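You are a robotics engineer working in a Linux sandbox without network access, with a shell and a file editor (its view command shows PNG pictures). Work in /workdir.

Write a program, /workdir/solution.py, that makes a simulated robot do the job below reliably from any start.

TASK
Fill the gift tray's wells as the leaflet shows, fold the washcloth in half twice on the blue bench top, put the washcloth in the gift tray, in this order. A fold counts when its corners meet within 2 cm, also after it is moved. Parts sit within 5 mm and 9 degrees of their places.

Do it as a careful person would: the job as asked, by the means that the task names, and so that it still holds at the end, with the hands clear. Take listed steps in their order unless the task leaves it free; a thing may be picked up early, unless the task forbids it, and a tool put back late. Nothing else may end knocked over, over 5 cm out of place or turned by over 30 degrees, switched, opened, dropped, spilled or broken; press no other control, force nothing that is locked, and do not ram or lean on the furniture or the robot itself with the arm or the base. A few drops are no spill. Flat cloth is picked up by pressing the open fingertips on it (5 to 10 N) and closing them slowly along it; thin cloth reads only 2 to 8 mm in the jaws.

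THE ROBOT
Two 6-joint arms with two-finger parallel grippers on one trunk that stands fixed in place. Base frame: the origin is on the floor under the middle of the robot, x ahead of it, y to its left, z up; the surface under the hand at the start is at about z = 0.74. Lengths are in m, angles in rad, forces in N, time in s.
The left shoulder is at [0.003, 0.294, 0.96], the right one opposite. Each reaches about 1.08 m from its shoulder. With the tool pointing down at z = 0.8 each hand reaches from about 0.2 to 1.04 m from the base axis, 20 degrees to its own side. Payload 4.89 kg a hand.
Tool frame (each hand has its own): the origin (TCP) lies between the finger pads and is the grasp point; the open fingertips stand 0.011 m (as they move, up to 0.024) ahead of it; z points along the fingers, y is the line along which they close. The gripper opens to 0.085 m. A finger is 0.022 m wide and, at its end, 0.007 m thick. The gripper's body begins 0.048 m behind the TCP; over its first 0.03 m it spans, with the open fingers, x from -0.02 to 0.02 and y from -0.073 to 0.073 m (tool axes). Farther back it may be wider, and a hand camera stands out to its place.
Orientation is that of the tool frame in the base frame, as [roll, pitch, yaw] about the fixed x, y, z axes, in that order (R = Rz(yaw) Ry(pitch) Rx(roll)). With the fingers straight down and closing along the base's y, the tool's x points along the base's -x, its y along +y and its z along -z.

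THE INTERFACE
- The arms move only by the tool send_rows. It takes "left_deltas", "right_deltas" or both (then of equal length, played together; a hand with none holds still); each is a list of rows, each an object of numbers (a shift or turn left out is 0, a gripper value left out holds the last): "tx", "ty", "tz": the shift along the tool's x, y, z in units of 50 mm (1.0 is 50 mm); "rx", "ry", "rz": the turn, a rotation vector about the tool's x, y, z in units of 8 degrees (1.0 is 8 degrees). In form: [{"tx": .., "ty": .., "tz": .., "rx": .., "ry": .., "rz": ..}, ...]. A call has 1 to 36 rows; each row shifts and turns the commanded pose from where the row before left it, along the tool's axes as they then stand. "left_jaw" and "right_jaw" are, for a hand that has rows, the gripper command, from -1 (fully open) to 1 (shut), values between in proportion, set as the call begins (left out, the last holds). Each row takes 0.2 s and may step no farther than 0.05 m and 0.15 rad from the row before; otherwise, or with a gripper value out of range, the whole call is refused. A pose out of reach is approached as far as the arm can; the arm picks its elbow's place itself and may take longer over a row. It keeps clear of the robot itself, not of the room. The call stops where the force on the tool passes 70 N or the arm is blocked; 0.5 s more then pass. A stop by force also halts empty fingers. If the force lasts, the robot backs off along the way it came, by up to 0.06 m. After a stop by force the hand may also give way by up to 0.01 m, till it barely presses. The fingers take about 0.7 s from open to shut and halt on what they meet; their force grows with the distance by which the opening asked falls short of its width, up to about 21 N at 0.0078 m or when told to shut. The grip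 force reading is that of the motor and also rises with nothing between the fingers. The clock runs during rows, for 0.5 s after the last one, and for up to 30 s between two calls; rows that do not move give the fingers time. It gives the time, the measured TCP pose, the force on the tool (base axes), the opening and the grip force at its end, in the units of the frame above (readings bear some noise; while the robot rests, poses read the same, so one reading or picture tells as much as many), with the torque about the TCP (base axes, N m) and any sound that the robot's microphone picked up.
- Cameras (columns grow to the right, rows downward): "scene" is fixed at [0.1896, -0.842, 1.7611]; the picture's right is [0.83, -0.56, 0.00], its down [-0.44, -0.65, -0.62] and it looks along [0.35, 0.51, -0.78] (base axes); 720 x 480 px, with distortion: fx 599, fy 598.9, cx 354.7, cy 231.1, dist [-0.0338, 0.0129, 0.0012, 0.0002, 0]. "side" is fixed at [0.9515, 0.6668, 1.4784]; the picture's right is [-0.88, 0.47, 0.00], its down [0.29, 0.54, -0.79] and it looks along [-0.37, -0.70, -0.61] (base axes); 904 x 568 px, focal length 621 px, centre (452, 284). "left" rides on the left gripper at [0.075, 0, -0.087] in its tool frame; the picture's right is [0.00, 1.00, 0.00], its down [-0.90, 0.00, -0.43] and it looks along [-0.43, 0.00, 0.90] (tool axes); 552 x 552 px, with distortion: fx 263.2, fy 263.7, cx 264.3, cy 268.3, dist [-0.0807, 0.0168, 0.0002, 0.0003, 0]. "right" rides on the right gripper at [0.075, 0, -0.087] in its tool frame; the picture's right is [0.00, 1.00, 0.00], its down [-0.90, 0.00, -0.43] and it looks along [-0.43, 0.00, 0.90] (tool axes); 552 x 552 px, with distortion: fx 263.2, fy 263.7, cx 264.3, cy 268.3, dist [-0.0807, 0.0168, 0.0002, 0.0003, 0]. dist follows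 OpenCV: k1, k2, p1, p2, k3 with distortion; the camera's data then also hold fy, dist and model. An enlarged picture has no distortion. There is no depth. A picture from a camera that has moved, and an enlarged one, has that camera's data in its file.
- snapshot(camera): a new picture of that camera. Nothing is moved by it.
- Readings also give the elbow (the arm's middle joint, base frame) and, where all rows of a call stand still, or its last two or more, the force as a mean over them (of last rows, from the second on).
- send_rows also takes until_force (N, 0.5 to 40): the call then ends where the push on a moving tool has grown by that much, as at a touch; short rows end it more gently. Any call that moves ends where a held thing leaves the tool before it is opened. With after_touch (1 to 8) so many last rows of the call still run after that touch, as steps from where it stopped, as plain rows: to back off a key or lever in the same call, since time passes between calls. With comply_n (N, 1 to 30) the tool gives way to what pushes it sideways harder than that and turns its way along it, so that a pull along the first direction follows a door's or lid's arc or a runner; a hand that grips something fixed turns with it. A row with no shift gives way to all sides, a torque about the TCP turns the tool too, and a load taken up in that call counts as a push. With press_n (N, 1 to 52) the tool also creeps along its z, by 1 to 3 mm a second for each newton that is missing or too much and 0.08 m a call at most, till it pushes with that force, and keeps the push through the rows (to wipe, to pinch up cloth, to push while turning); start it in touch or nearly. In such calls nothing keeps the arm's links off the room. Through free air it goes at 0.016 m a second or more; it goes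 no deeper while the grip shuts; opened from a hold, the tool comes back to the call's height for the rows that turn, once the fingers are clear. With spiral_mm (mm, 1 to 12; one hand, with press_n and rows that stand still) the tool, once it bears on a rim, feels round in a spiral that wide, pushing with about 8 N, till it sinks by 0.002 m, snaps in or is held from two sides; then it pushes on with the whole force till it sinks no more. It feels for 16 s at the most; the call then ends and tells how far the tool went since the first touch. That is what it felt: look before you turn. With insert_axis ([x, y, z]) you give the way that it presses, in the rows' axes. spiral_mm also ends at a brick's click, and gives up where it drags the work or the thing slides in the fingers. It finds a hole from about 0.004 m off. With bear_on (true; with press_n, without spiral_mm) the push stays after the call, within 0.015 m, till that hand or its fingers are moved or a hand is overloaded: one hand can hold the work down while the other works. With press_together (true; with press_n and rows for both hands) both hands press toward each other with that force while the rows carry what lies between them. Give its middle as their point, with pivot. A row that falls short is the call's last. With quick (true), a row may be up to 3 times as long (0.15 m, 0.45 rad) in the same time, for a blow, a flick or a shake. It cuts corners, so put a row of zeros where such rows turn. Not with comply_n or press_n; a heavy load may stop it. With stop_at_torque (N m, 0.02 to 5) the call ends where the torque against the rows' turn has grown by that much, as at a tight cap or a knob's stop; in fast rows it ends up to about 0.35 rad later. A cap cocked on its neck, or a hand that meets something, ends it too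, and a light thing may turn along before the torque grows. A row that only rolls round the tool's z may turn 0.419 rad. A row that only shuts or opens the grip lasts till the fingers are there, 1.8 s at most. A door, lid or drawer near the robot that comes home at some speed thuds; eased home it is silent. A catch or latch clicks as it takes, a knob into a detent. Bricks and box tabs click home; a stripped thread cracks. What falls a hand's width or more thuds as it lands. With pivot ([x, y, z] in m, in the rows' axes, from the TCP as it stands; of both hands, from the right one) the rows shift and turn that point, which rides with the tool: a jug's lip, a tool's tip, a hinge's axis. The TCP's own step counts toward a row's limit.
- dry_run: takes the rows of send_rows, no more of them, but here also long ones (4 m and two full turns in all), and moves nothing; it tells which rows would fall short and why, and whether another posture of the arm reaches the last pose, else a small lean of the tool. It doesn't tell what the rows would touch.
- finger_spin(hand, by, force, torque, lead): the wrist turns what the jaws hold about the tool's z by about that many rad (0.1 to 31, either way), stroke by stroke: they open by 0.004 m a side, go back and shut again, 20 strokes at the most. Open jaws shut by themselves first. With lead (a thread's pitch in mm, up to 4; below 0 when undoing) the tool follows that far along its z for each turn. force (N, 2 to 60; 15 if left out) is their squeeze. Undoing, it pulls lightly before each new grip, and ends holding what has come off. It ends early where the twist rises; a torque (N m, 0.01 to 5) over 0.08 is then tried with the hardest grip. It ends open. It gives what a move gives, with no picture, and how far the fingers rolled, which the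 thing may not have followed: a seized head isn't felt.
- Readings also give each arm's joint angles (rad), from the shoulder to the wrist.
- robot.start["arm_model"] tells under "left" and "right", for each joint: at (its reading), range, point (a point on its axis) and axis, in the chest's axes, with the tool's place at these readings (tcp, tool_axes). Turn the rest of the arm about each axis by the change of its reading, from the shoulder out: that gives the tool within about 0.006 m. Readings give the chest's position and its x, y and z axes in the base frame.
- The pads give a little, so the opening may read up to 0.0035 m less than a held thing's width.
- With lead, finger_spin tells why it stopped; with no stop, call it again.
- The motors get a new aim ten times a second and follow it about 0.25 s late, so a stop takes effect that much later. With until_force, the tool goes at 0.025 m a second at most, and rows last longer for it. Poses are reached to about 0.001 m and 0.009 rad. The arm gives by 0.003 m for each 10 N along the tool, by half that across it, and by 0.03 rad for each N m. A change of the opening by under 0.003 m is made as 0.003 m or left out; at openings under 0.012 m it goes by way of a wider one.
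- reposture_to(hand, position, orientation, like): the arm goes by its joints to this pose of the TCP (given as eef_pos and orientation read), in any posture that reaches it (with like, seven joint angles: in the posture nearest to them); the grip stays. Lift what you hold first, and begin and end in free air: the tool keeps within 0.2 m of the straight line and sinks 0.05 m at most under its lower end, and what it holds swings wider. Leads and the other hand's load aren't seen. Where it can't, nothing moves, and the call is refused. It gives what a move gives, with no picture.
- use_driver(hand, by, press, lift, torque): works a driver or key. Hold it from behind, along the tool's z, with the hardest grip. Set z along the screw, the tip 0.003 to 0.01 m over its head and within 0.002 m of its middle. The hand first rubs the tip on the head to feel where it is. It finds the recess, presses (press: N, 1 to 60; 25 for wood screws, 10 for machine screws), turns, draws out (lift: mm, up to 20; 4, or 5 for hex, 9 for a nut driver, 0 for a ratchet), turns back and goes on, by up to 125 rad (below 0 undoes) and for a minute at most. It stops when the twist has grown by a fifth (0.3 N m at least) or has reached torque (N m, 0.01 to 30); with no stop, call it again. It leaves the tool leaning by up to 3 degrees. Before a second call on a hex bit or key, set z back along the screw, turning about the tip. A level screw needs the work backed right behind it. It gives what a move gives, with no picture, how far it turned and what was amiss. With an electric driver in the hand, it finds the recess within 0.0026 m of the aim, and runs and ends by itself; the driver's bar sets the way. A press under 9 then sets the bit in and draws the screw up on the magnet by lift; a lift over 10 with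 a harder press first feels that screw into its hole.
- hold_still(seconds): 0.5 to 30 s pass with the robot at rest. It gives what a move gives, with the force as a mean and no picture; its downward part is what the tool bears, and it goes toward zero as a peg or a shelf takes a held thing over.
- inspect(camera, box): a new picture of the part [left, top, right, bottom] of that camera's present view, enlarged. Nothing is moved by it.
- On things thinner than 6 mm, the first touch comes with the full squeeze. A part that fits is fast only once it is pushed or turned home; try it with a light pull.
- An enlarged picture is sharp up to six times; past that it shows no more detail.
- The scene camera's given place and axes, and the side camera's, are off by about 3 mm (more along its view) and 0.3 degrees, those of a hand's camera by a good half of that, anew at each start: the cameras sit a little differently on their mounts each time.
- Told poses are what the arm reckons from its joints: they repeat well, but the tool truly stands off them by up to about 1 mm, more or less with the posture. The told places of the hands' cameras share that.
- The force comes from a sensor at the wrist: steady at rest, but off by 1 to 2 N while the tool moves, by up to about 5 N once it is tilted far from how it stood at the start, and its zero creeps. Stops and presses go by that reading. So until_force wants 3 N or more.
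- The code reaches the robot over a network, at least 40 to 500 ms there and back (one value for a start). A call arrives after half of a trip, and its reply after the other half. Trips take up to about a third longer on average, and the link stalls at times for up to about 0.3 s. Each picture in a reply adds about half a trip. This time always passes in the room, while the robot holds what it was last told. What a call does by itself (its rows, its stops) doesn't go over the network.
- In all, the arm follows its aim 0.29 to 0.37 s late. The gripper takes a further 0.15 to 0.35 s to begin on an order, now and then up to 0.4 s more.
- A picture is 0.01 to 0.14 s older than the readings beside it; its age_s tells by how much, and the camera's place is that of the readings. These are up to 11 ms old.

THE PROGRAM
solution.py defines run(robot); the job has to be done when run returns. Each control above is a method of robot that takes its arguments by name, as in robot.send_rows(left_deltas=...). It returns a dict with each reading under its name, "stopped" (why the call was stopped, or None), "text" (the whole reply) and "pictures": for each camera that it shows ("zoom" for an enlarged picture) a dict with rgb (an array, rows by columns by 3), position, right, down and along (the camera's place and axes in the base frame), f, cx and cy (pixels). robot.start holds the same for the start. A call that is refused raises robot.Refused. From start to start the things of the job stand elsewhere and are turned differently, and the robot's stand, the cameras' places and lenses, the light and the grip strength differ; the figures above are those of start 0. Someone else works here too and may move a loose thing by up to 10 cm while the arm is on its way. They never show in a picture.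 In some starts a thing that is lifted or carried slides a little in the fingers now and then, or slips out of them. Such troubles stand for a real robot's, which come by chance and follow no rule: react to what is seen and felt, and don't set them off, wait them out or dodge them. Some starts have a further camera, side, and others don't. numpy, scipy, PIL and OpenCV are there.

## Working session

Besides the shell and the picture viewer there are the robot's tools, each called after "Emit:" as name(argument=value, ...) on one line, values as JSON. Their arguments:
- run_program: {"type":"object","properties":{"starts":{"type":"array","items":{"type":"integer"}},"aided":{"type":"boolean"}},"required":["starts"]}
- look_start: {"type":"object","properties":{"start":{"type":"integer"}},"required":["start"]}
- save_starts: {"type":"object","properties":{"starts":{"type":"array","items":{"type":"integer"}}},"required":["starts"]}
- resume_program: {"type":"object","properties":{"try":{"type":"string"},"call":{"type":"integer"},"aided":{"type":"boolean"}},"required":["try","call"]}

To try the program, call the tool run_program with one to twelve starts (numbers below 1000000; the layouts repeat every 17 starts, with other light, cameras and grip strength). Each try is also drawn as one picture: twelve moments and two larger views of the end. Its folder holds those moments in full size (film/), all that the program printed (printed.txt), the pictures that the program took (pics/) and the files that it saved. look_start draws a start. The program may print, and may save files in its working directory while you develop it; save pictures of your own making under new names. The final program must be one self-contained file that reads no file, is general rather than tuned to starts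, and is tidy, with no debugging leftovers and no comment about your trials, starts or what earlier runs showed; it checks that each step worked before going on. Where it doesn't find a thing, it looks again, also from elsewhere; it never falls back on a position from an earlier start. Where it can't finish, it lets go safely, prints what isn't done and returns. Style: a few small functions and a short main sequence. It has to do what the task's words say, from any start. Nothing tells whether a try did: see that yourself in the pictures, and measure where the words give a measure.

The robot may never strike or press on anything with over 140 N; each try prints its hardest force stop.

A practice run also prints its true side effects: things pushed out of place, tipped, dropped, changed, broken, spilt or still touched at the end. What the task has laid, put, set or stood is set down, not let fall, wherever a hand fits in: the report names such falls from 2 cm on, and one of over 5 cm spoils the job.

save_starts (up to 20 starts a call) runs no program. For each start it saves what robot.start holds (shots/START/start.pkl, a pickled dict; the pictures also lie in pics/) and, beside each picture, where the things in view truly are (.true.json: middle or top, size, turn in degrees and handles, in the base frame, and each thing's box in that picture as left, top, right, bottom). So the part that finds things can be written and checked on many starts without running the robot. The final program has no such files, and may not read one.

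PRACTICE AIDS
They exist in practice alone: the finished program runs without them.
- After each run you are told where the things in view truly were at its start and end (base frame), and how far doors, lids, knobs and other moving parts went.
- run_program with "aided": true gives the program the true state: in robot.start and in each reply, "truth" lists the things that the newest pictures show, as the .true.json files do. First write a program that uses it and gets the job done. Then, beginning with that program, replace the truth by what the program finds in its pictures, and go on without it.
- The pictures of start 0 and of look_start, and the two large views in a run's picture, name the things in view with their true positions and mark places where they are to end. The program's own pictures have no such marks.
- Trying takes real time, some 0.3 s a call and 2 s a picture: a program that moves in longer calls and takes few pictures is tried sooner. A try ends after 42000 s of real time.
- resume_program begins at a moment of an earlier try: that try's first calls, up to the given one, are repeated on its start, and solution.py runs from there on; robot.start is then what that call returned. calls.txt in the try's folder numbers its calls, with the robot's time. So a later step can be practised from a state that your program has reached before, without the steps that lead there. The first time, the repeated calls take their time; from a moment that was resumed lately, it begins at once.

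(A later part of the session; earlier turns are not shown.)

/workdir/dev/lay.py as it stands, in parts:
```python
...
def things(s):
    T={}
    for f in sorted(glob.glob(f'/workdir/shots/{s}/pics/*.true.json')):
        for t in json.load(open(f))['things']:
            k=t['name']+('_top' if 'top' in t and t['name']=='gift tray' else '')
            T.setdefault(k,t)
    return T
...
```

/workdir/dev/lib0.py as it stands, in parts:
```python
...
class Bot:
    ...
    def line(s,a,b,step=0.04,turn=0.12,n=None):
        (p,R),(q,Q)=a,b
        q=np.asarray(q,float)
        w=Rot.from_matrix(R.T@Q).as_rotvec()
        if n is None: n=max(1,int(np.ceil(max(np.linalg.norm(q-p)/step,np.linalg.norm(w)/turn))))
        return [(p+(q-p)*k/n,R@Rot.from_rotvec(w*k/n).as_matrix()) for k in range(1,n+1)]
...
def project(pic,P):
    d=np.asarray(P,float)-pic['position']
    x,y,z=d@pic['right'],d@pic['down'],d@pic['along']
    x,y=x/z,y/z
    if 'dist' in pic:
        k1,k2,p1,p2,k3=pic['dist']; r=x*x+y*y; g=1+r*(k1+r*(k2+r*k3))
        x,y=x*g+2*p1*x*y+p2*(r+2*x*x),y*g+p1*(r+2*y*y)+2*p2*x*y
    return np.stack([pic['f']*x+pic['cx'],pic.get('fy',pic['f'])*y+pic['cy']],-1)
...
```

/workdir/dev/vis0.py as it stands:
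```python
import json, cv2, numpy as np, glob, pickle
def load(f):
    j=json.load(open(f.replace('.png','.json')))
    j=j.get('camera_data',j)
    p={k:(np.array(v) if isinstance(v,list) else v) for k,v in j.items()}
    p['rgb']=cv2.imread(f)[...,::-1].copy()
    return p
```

View /workdir/dev/m.png

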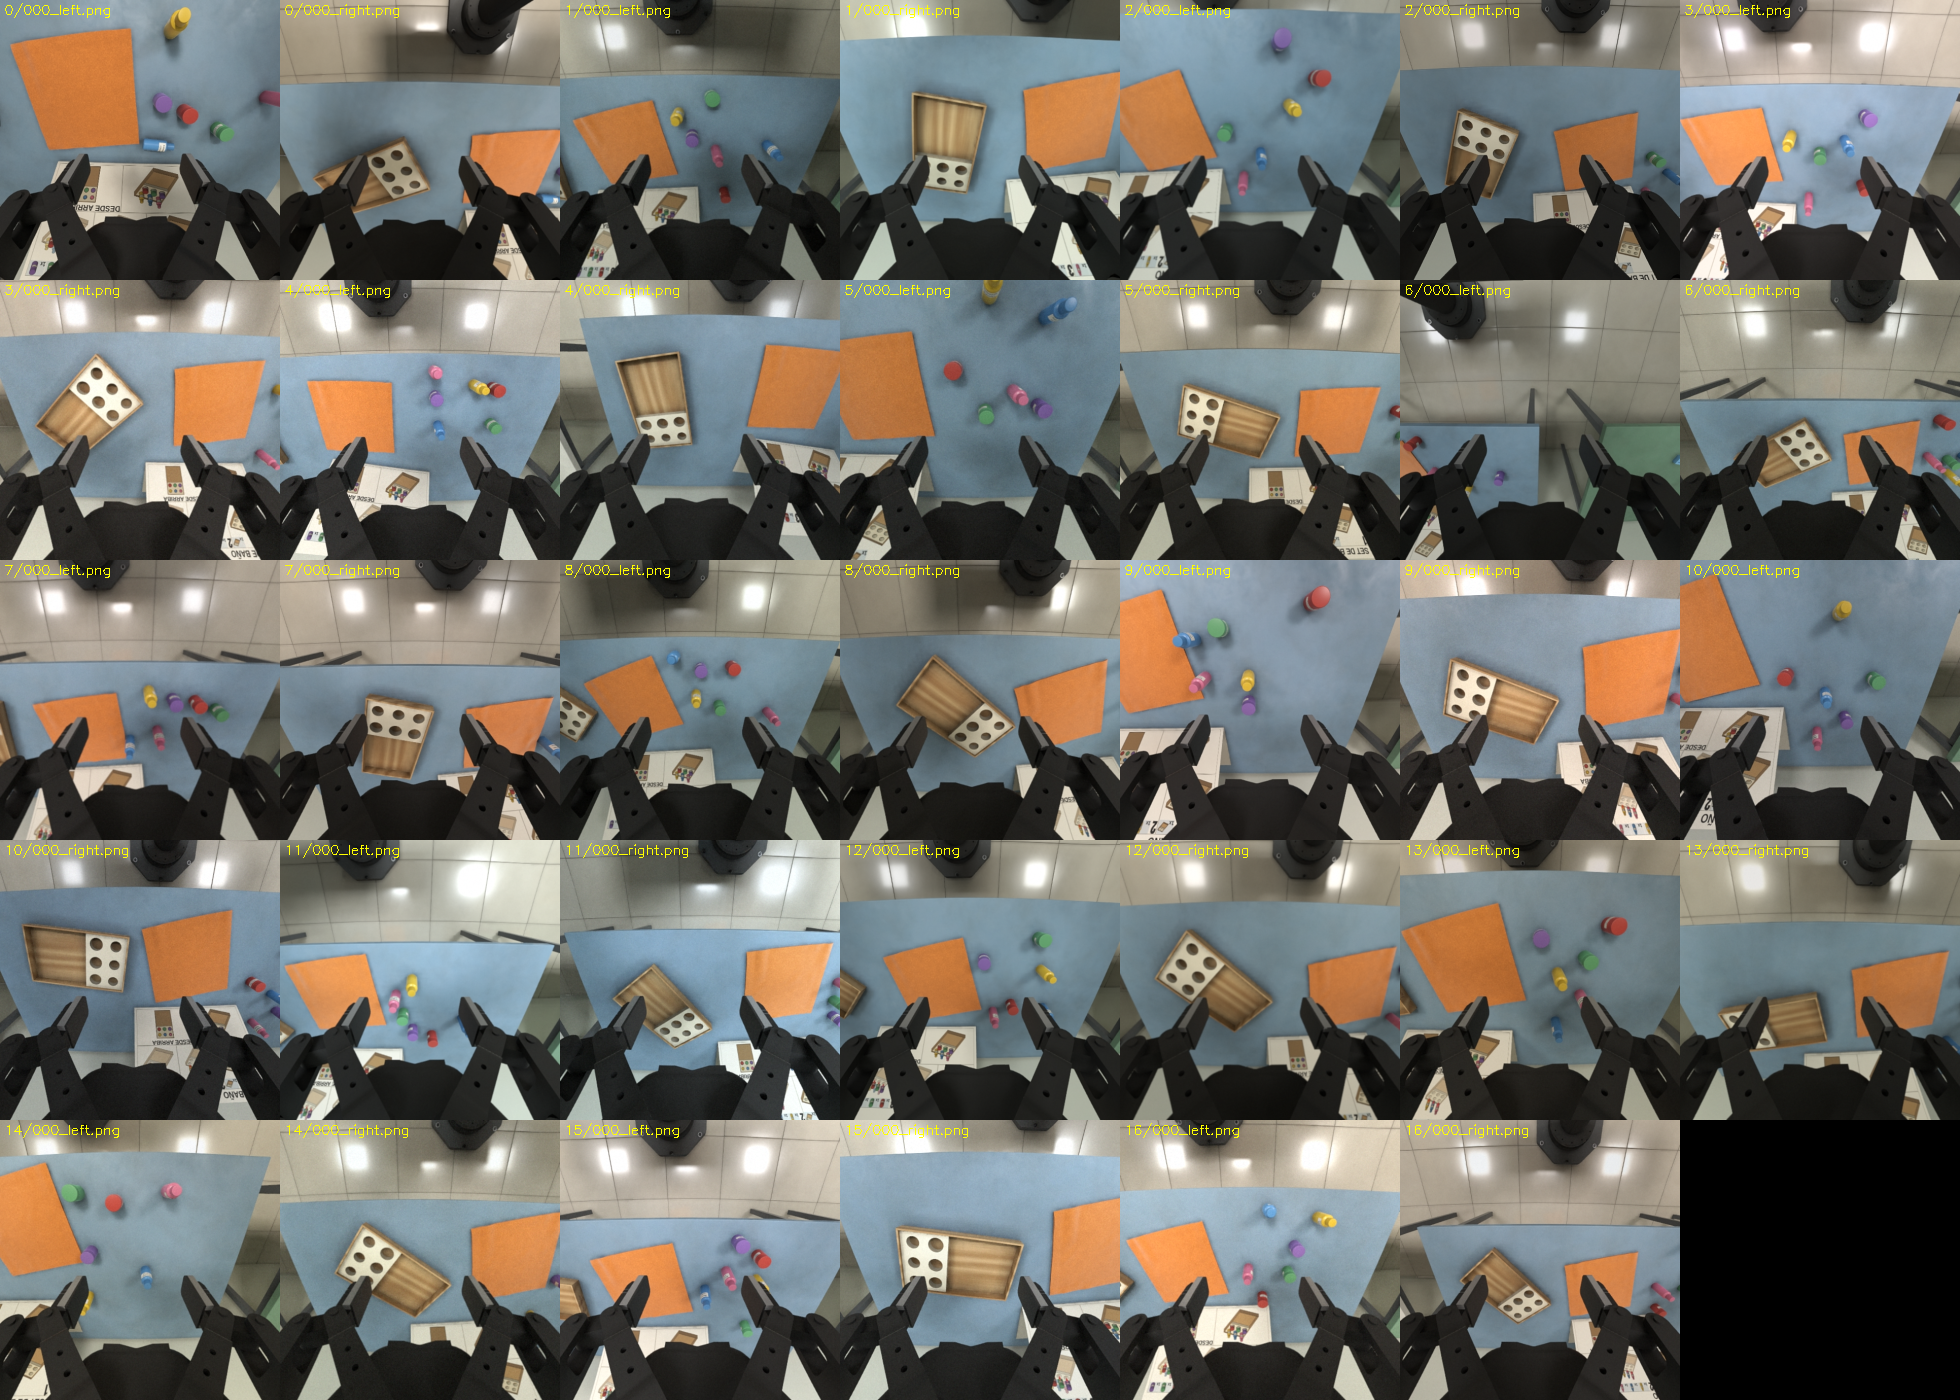

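```bash
cd /workdir; cat > /tmp/t.py <<'EOF'
import sys; sys.path.insert(0,'dev')
from vis0 import *; from lib0 import project
def rect(p,c,yaw,z,res=0.0003,W=0.11,y0=0.0,y1=0.18):
    xs=np.arange(-W,W,res); ys=np.arange(y1,y0,-res); X,Y=np.meshgrid(xs,ys); a=np.radians(yaw)
    P=np.stack([c[0]+X*np.cos(a)-Y*np.sin(a),c[1]+X*np.sin(a)+Y*np.cos(a),X*0+z],-1)
    uv=project(p,P).astype(np.float32)
    return cv2.remap(p['rgb'],uv[...,0],uv[...,1],cv2.INTER_CUBIC)[...,::-1]
out=[]
for f,c,yaw in [('runs/003_start0/pics/010_right.png',(.673,-.572),25),('runs/003_start0/pics/011_zoom.png',(.673,-.572),25),('runs/012_start157/pics/053_right.png',(.746,-.436),-83),('shots/15/pics/000_right.png',None,172)]:
    p=load(f)
    if c is None:
        from lay import things; c=things(15)['gift tray']['centre']
    im=rect(p,c,yaw,0.767).copy()
    for x in np.arange(-.1,.11,.01): cv2.line(im,(int((x+.11)/.0003),0),(int((x+.11)/.0003),8+8*(abs(round(x*100))%5==0)),(0,0,255),1)
    for y in np.arange(0,.18,.01): cv2.line(im,(0,int((.18-y)/.0003)),(8+8*(round(y*100)%5==0),int((.18-y)/.0003)),(0,0,255),1)
    out.append(im)
cv2.imwrite('dev/m.png',np.vstack([np.hstack(out[:2]),np.hstack(out[2:])]))
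EOF
python3 /tmp/t.py
```

```text
(no output)
```

View /workdir/dev/m.png

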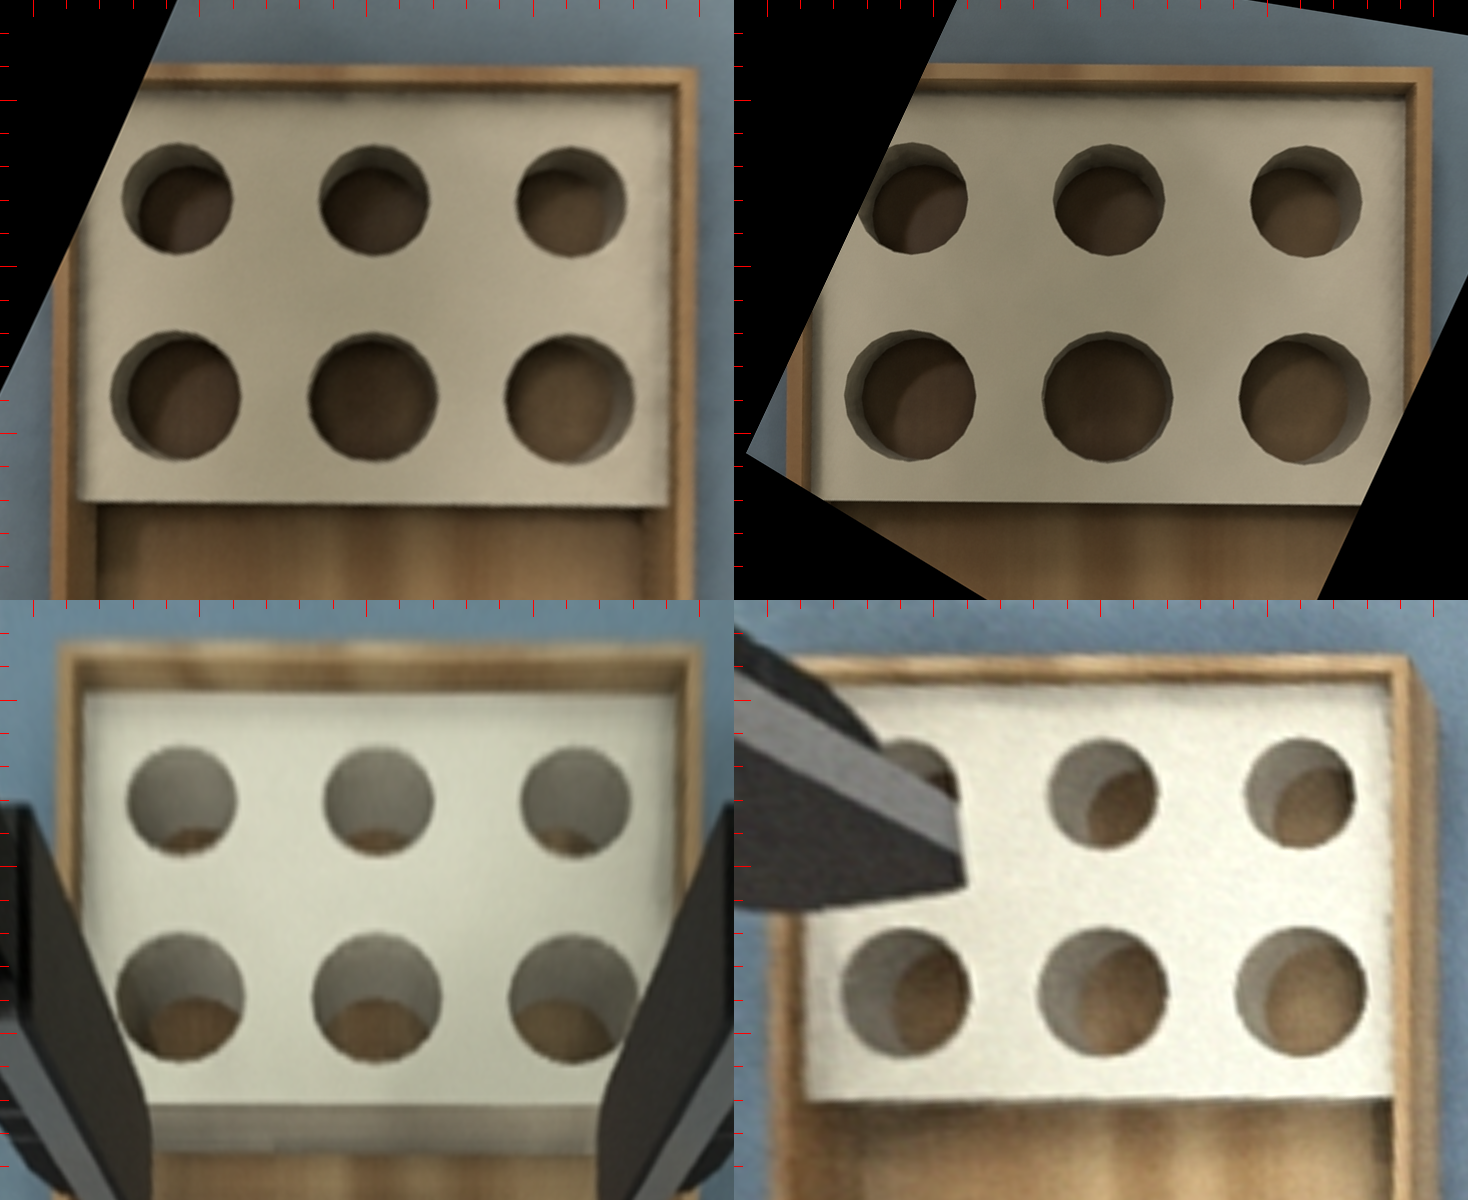

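```bash
cd /workdir; cat > /tmp/t.py <<'EOF'
import sys; sys.path.insert(0,'dev')
from vis0 import *; from lib0 import project; from lay import things
from collections import defaultdict
S=defaultdict(list); B=[]
for s in range(17):
  T=things(s)
  for h in('left','right'):
    p=load(f'shots/{s}/pics/000_{h}.png'); im=cv2.blur(p['rgb'].astype(np.float32),(2,2))+1
    L=np.log(im); ch=np.stack([L[...,0]-L[...,1],L[...,2]-L[...,1]],-1)
    m=(ch[...,1]-ch[...,0]>0.15)&(im.min(2)>45)
    if m.sum()<15000: continue
    ref=np.median(L[m],0); B.append(np.exp(ref)); N=L-ref
    def add(k,P,r=1):
        u,v=project(p,P).round().astype(int)
        if 8<u<544 and 8<v<300: 
            x=N[v-r:v+r+1,u-r:u+r+1].reshape(-1,3); S[k]+=list(np.c_[x[:,0]-x[:,1],x[:,2]-x[:,1],x.mean(1)])
    for k,t in T.items():
        if ('jar' in k or 'mini' in k) and t['tilt']==0:
            c=np.array(t['centre']); add(k+' top',[*c[:2],t['foot_top_z'][1]])
            d=p['position'][:2]-c[:2]
            if np.linalg.norm(d)>0.15: add(k+' low',[*(c[:2]+d/np.linalg.norm(d)*0.016),0.752],0)
        if k=='washcloth':
            for w in t['own_corners']: add(k,np.array(w)*.7+np.array(t['centre'])*.3,2)
        if k=='gift tray':
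            a=np.radians(t['yaw']);R=np.array([[np.cos(a),-np.sin(a)],[np.sin(a),np.cos(a)]])
            for x in(-.03,.03): add('cream',[*(t['centre'][:2]+R@[x,.09]),.767],2)
            for x in(-.06,-.02,.02,.06):
                for y in(-.12,-.06,-.02): add('wood',[*(t['centre'][:2]+R@[x,y]),.745],2)
    x=N[m][::200]; S['bench']+=list(np.c_[x[:,0]-x[:,1],x[:,2]-x[:,1],x.mean(1)])
np.set_printoptions(precision=2,suppress=True)
print(np.percentile(B,[0,50,100],0)); B=np.log(B); print(np.percentile(B[:,[0,2]]-B[:,[1]],[0,50,100],0))
for k in sorted(S):
    x=np.array(S[k]); print('%-24s'%k,len(x),*[np.percentile(x[:,i],[2,50,98]) for i in range(3)])
EOF
python3 /tmp/t.py
```

```text
[[ 93.5  114.   124.25]
 [118.38 138.25 149.25]
 [150.25 171.25 189.75]]
[[-0.22  0.04]
 [-0.16  0.08]
 [-0.1   0.13]]
bath salt jar low        8 [0.22 0.34 0.41] [0.03 0.36 0.43] [-0.56 -0.4  -0.02]
bath salt jar top        126 [0.39 0.43 0.46] [0.33 0.39 0.41] [-0.12 -0.05  0.01]
bench                    16224 [-0.03  0.    0.04] [-0.03 -0.    0.02] [-0.38 -0.    0.2 ]
body scrub jar low       10 [0.36 0.93 1.06] [-0.15 -0.12 -0.05] [-0.92 -0.81 -0.21]
body scrub jar top       117 [0.73 1.05 1.1 ] [-0.27 -0.23 -0.15] [-0.46 -0.36 -0.15]
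cologne miniature low    8 [-0.36 -0.32 -0.29] [0.21 0.25 0.27] [-0.63 -0.45 -0.37]
cologne miniature top    45 [-0.33 -0.31 -0.01] [0.07 0.19 0.2 ] [-0.12 -0.02  0.24]
cream                    400 [0.13 0.2  0.21] [-0.22 -0.21 -0.12] [0.38 0.44 0.52]
face cream jar low       10 [-0.35 -0.33 -0.18] [-0.42 -0.39 -0.3 ] [-0.78 -0.52 -0.38]
face cream jar top       99 [-0.31 -0.29 -0.27] [-0.5  -0.46 -0.42] [-0.23 -0.13 -0.05]
lotion miniature low     9 [0.14 0.27 0.36] [-1.01 -0.66 -0.24] [-0.61 -0.35 -0.09]
lotion miniature top     108 [0.26 0.34 0.36] [-1.29 -1.2  -0.9 ] [-0.13 -0.04  0.16]
shampoo miniature low    9 [0.46 0.7  0.79] [0.09 0.15 0.17] [-0.59 -0.47 -0.23]
shampoo miniature top    36 [0.66 0.71 0.75] [0.09 0.12 0.13] [0.05 0.12 0.13]
washcloth                1875 [0.56 0.65 0.69] [-0.82 -0.72 -0.54] [-0.21 -0.1   0.09]
wood                     2200 [0.32 0.36 0.42] [-0.49 -0.43 -0.38] [-0.27  0.01  0.15]
```

```bash
cd /workdir; cat > /tmp/t.py <<'EOF'
import sys; sys.path.insert(0,'dev')
from vis0 import *; from lib0 import project
p0=np.array([0.4385,-0.4393,0.9837]); R=np.diag([-1.,1,-1])
A=load('runs/003_start0/pics/001_zoom.png'); B=load('runs/003_start0/pics/002_zoom.png')
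print(A['rgb'].shape,B['rgb'].shape)
out=[]
for p in(A,B):
    im=cv2.convertScaleAbs(p['rgb'][...,::-1],alpha=2.0); k=1100/im.shape[1]; im=cv2.resize(im,None,fx=k,fy=k,interpolation=cv2.INTER_CUBIC)
    def box(lo,hi,col):
        import itertools
        C=np.array(list(itertools.product(*zip(lo,hi)))); uv=(project(p,p0+C@R.T)*k).astype(int)
        for i in range(8):
            for j in range(i):
                if bin(i^j).count('1')==1: cv2.line(im,tuple(map(int,uv[i])),tuple(map(int,uv[j])),col,1)
    for s in(1,-1):
        box((-.011,s*.0425,-.026),(.011,s*.0495,.011),(0,255,0))
        box((-.018,s*.05,-.07),(.018,s*.073,-.024),(0,255,255))
    box((-.065,-.018,-.125),(-.04,.018,-.075),(0,0,255))
    box((.07,-.012,-.115),(.095,.012,-.09),(255,0,255))
    out.append(im)
cv2.imwrite('dev/m.png',np.vstack(out))
EOF
python3 /tmp/t.py
```

```text
(568, 904, 3) (482, 720, 3)
```

View /workdir/dev/m.png

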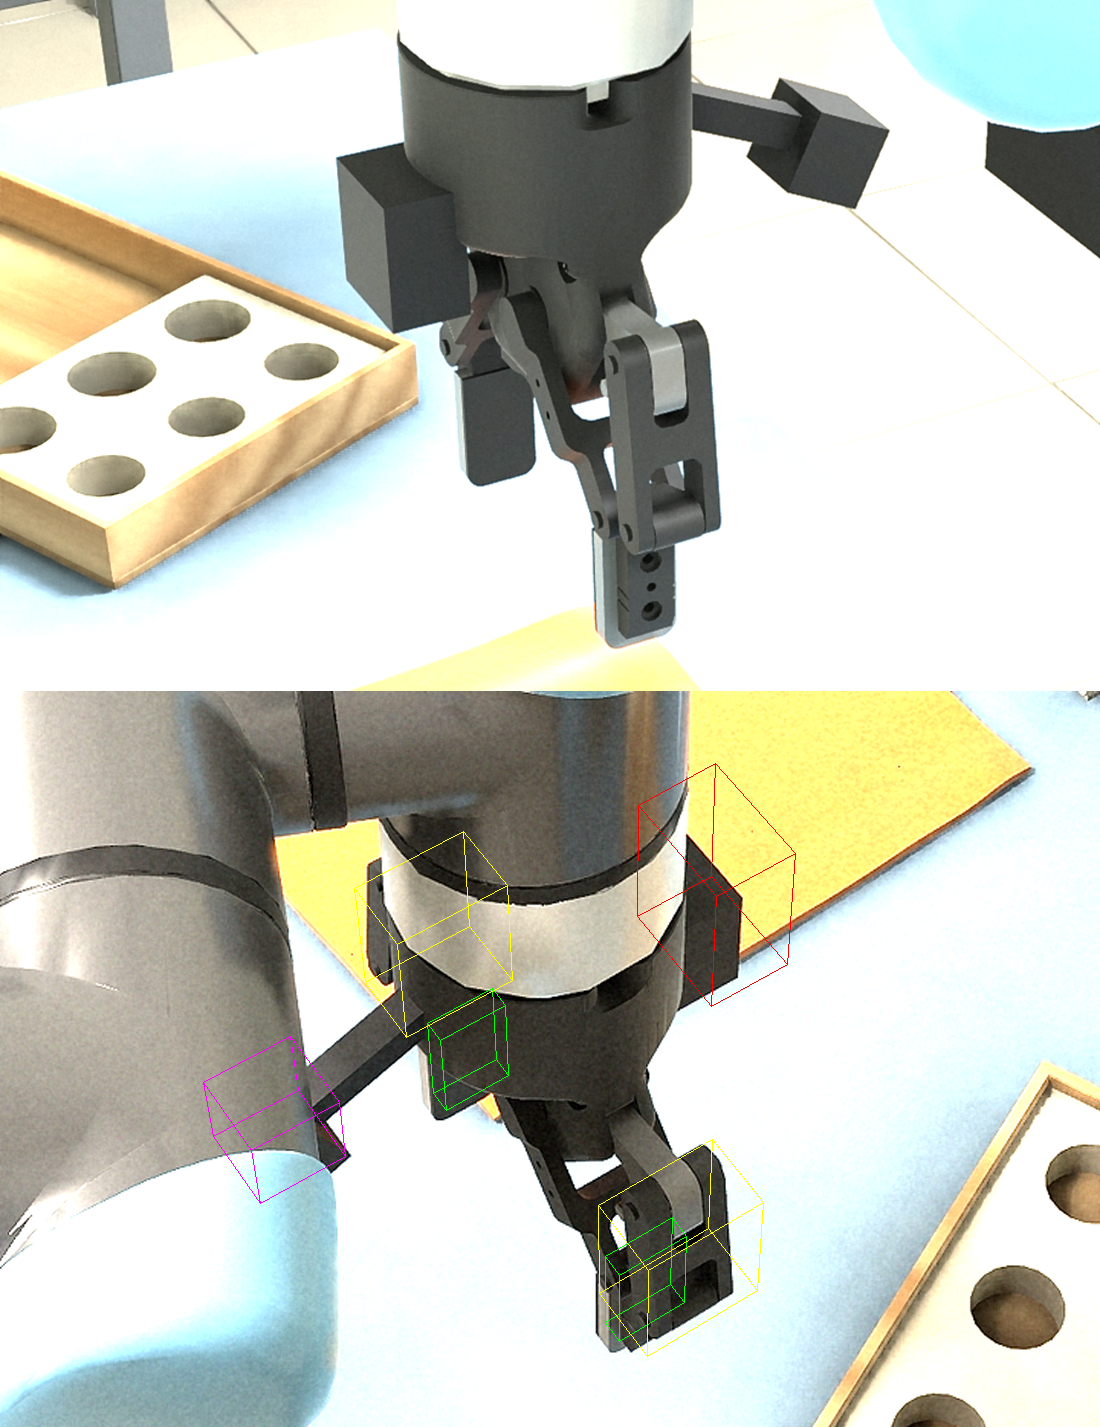

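```bash
mkdir -p /workdir/src; cd /workdir; cat > src/a_head.py <<'EOF'
"""Fill the gift tray as the leaflet shows, fold the washcloth twice and lay it in the tray.

A pose is [x, y, z, yaw, lean x, lean y]. At yaw 0 the fingers point down with the camera toward
the robot; the lean is the level direction the fingers tip toward, its length the angle.
"""
from dataclasses import dataclass

import cv2
import numpy as np
from scipy.optimize import least_squares
from scipy.spatial.transform import Rotation

BENCH = 0.74
TIP = 0.023                     # from the TCP to the ends of nearly shut fingers
OPEN = 0.085
SIDE = {"left": 1, "right": -1}
WRIST_RANGE = 3.0


class Trouble(Exception):
    """A step that can't be finished."""


# ---------------------------------------------------------------- geometry

def toward(angle):
    return np.array([np.cos(angle), np.sin(angle)])


def angle_of(vector):
    return np.arctan2(vector[1], vector[0])


def wrap(angle, period=2 * np.pi):
    return (angle + period / 2) % period - period / 2


def turned(points, angle):
    c, s = np.cos(angle), np.sin(angle)
    return np.asarray(points) @ np.array([[c, s], [-s, c]])


def pose(xy, z, yaw, lean=(0, 0)):
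    return np.array([*xy, z, yaw, *lean], float)


def raised(at, z):
    return pose(at[:2], z, at[3], at[4:])


def axes(at):
    turn = Rotation.from_rotvec([at[5], -at[4], 0]) * Rotation.from_euler("z", at[3])
    return turn.as_matrix() * [-1, 1, -1]


def tip_pose(xy, z, yaw, lean=(0, 0)):
    """The pose that puts the fingertips, not the TCP, at this place."""
    at = pose(xy, z, yaw, lean)
    at[:3] -= TIP * axes(at)[:, 2]
    return at


def arm_plane(hand, at):
    """The heading of the arm, and its wrist as seen from the shoulder."""
    wrist = at[:3] - 0.242 * axes(at)[:, 2] - [0.06, 0.42 * SIDE[hand], 0.96]
    return angle_of(wrist) + SIDE[hand] * np.arcsin(0.133 / max(np.hypot(*wrist[:2]), 0.14)), wrist


def spare_reach(hand, at):
    heading, wrist = arm_plane(hand, at)
    out = np.append(toward(heading), 0)
    link = np.cross(np.cross([0, 0, 1], out), axes(at)[:, 2])
    joint = wrist + 0.1 * link / np.linalg.norm(link)
    return 0.80 - np.hypot(joint @ out, joint[2])


def in_wrist_range(hand, at):
    """The same pose, with its yaw written the way round that the wrist can turn."""
    heading = arm_plane(hand, at)[0]
    return pose(at[:2], at[2], heading + np.clip(wrap(at[3] - heading), -WRIST_RANGE, WRIST_RANGE), at[4:])


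def outward(hand, xy):
    return angle_of(np.subtract(xy, [0.06, 0.42 * SIDE[hand]]))


def leaned_to_reach(hand, at):
    """The pose, with the fingers tipped away from the shoulder as far as reaching it needs."""
    at = at.copy()
    while spare_reach(hand, at) < 0 and np.hypot(*at[4:]) < 0.9:
        at[4:] += 0.05 * toward(outward(hand, at[:2]))
    return at


# ---------------------------------------------------------------- the arms

class Rig:
    """The two arms and their cameras."""

    def __init__(self, robot):
        self.robot, self.reading = robot, robot.start
        self.mount = {hand: np.zeros(6) for hand in SIDE}

    def pose(self, hand):
        tool = Rotation.from_euler("xyz", self.reading[hand + "_orientation"])
        fingers = tool.apply([0, 0, 1])
        lean = toward(angle_of(fingers)) * np.arccos(min(1, -fingers[2]))
        back = (Rotation.from_rotvec([-lean[1], lean[0], 0]) * tool).apply([-1, 0, 0])
        at = np.array([*self.reading[hand + "_eef_pos"], 0, *lean])
        heading = arm_plane(hand, at)[0]
        at[3] = heading + wrap(angle_of(back) - heading)
        return at

    def gap(self, hand):
        return self.reading[hand + "_finger_gap"]

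    def rows(self, hand, path, step):
        rows, here = [], self.pose(hand)
        for goal in (in_wrist_range(hand, at) for at in path):
            way = goal - here
            count = max(np.linalg.norm(way[:3]) / step, (abs(way[3]) + np.hypot(*way[4:])) / 0.135, 1)
            for there in np.linspace(here, goal, int(np.ceil(count)) + 1)[1:]:
                shift = axes(here).T @ (there - here)[:3] / 0.05
                turn = Rotation.from_matrix(axes(here).T @ axes(there)).as_rotvec() / np.radians(8)
                rows.append(dict(zip(("tx", "ty", "tz", "rx", "ry", "rz"), map(float, [*shift, *turn]))))
                here = there
        return rows

    def move(self, paths, step=0.045, gap=None, still=0, **options):
        """Lead each hand along its list of poses; tells why it was stopped, if it was."""
        rows = {hand: self.rows(hand, path, step) for hand, path in paths.items()}
        count = max(map(len, rows.values())) + still
        if gap is not None:
            options.update({hand + "_jaw": float(1 - 2 * gap / OPEN) for hand in paths})
        for first in range(0, count, 36):
            deltas = {hand + "_deltas": (some + [{"tx": 0.0}] * (count - len(some)))[first:first + 36]
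                      for hand, some in rows.items()}
            self.reading = self.robot.send_rows(**deltas, **options)
            if self.reading["stopped"]:
                break
        return self.reading["stopped"]

    def go(self, hand, *path, **options):
        return self.move({hand: path}, **options)

    def grip(self, hands, gap, still=1, **options):
        return self.move({hand: [] for hand in hands}, gap=gap, still=still, **options)

    def look(self, hand, box=None):
        if box:
            return View(self.robot.inspect(camera=hand, box=box)["pictures"]["zoom"], self.mount[hand])
        return View(self.robot.snapshot(camera=hand)["pictures"][hand], self.mount[hand])
EOF
cat > dev/d1.py <<'EOF'
import os,sys,pickle
class View:
    def __init__(s,p,m): s.p=p
def run(robot):
    sys.stdout=open('log.txt','w',buffering=1)
    rig=Rig(robot); D=[]; T={}
    def keep(rep):
        for t in rep.get('truth',[]): T[t['name']+('_top' if 'top' in t else '')]=t
    keep(robot.start)
    def snap(tag,h,box=None):
        rep=robot.inspect(camera=h,box=box) if box else robot.snapshot(camera=h); keep(rep)
        p=dict(rep['pictures']['zoom' if box else h]); D.append((tag,h,p,dict(T),rig.pose(h))); pickle.dump(D,open('data.pkl','wb'))
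    def st(tag):
        r=rig.reading
        print(tag,r['t'],r['stopped'],*[f"{np.round(rig.pose(h),3).tolist()} q {np.round(r[h+'_joint angles'],2).tolist()} hd {arm_plane(h,rig.pose(h))[0]:.2f} sp {spare_reach(h,rig.pose(h)):.3f}" for h in SIDE],sep='\n   ')
    S={'left':pose((.6,.27),1.2,0,(.2,0)),'right':pose((.6,-.38),1.2,0,(.2,0))}
    rig.move({h:[S[h]] for h in S}); st('survey'); snap('survey','left'); snap('survey','right')
    rig.go('right',pose((.72,-.12),1.1,0,(.6,0))); snap('leaflet','right',[116,0,416,300])
    rig.go('right',S['right'])
    names=[k for k in T if 'mini' in k or 'jar' in k]
    for i,k in enumerate(names):
        xy=np.array(T[k]['centre'][:2]); y=outward('left',xy)
        if i in(0,3) and spare_reach('left',pose(xy,.88,0))>0.04:
            y=wrap(np.radians(T[k]['yaw'])+np.pi/2)
        at=leaned_to_reach('left',pose(xy-0.03*toward(y),.88,y))
        rig.go('left',at); snap(k,'left')
        if i in(0,3): snap(k+' zoom','left',[189,220,339,370]); st(k)
    rig.go('left',raised(rig.pose('left'),.95),S['left'])
    t=T['gift tray']; a=np.radians(t['yaw']); c=np.array(t['centre'][:2])+turned([0,.09],a)
    for y in(-np.pi/2,0,np.pi/2):
        y+=outward('right',c)
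        rig.go('right',leaned_to_reach('right',pose(c+0.03*toward(y),.91,y))); snap('tray','right')
    st('tray')
    C=np.array(T['washcloth']['own_corners'])[:,:2]; c=C.mean(0)
    rig.go('right',leaned_to_reach('right',pose(c+[.06,0],1.05,0))); snap('cloth','right')
EOF
cat src/a_head.py dev/d1.py > solution.py; python3 -c "
import solution as s, numpy as np
for at in [s.pose((.4385,-.4393),.9837,0),s.pose((.95,-.42),.78,0),s.pose((.95,-.42),.78,0,(.3,0))]: print(s.arm_plane('right',at)[0],s.spare_reach('right',at))
print(s.axes(s.pose((0,0),0,0,(.3,0))))"
```

```text
-0.40951191801257386 0.43180907089918674
-0.15000007056597198 0.017533547042150266
-0.16321926185251742 0.08769834299315304
[[-0.95533649 -0.          0.29552021]
 [-0.          1.          0.        ]
 [-0.29552021  0.         -0.95533649]]
```

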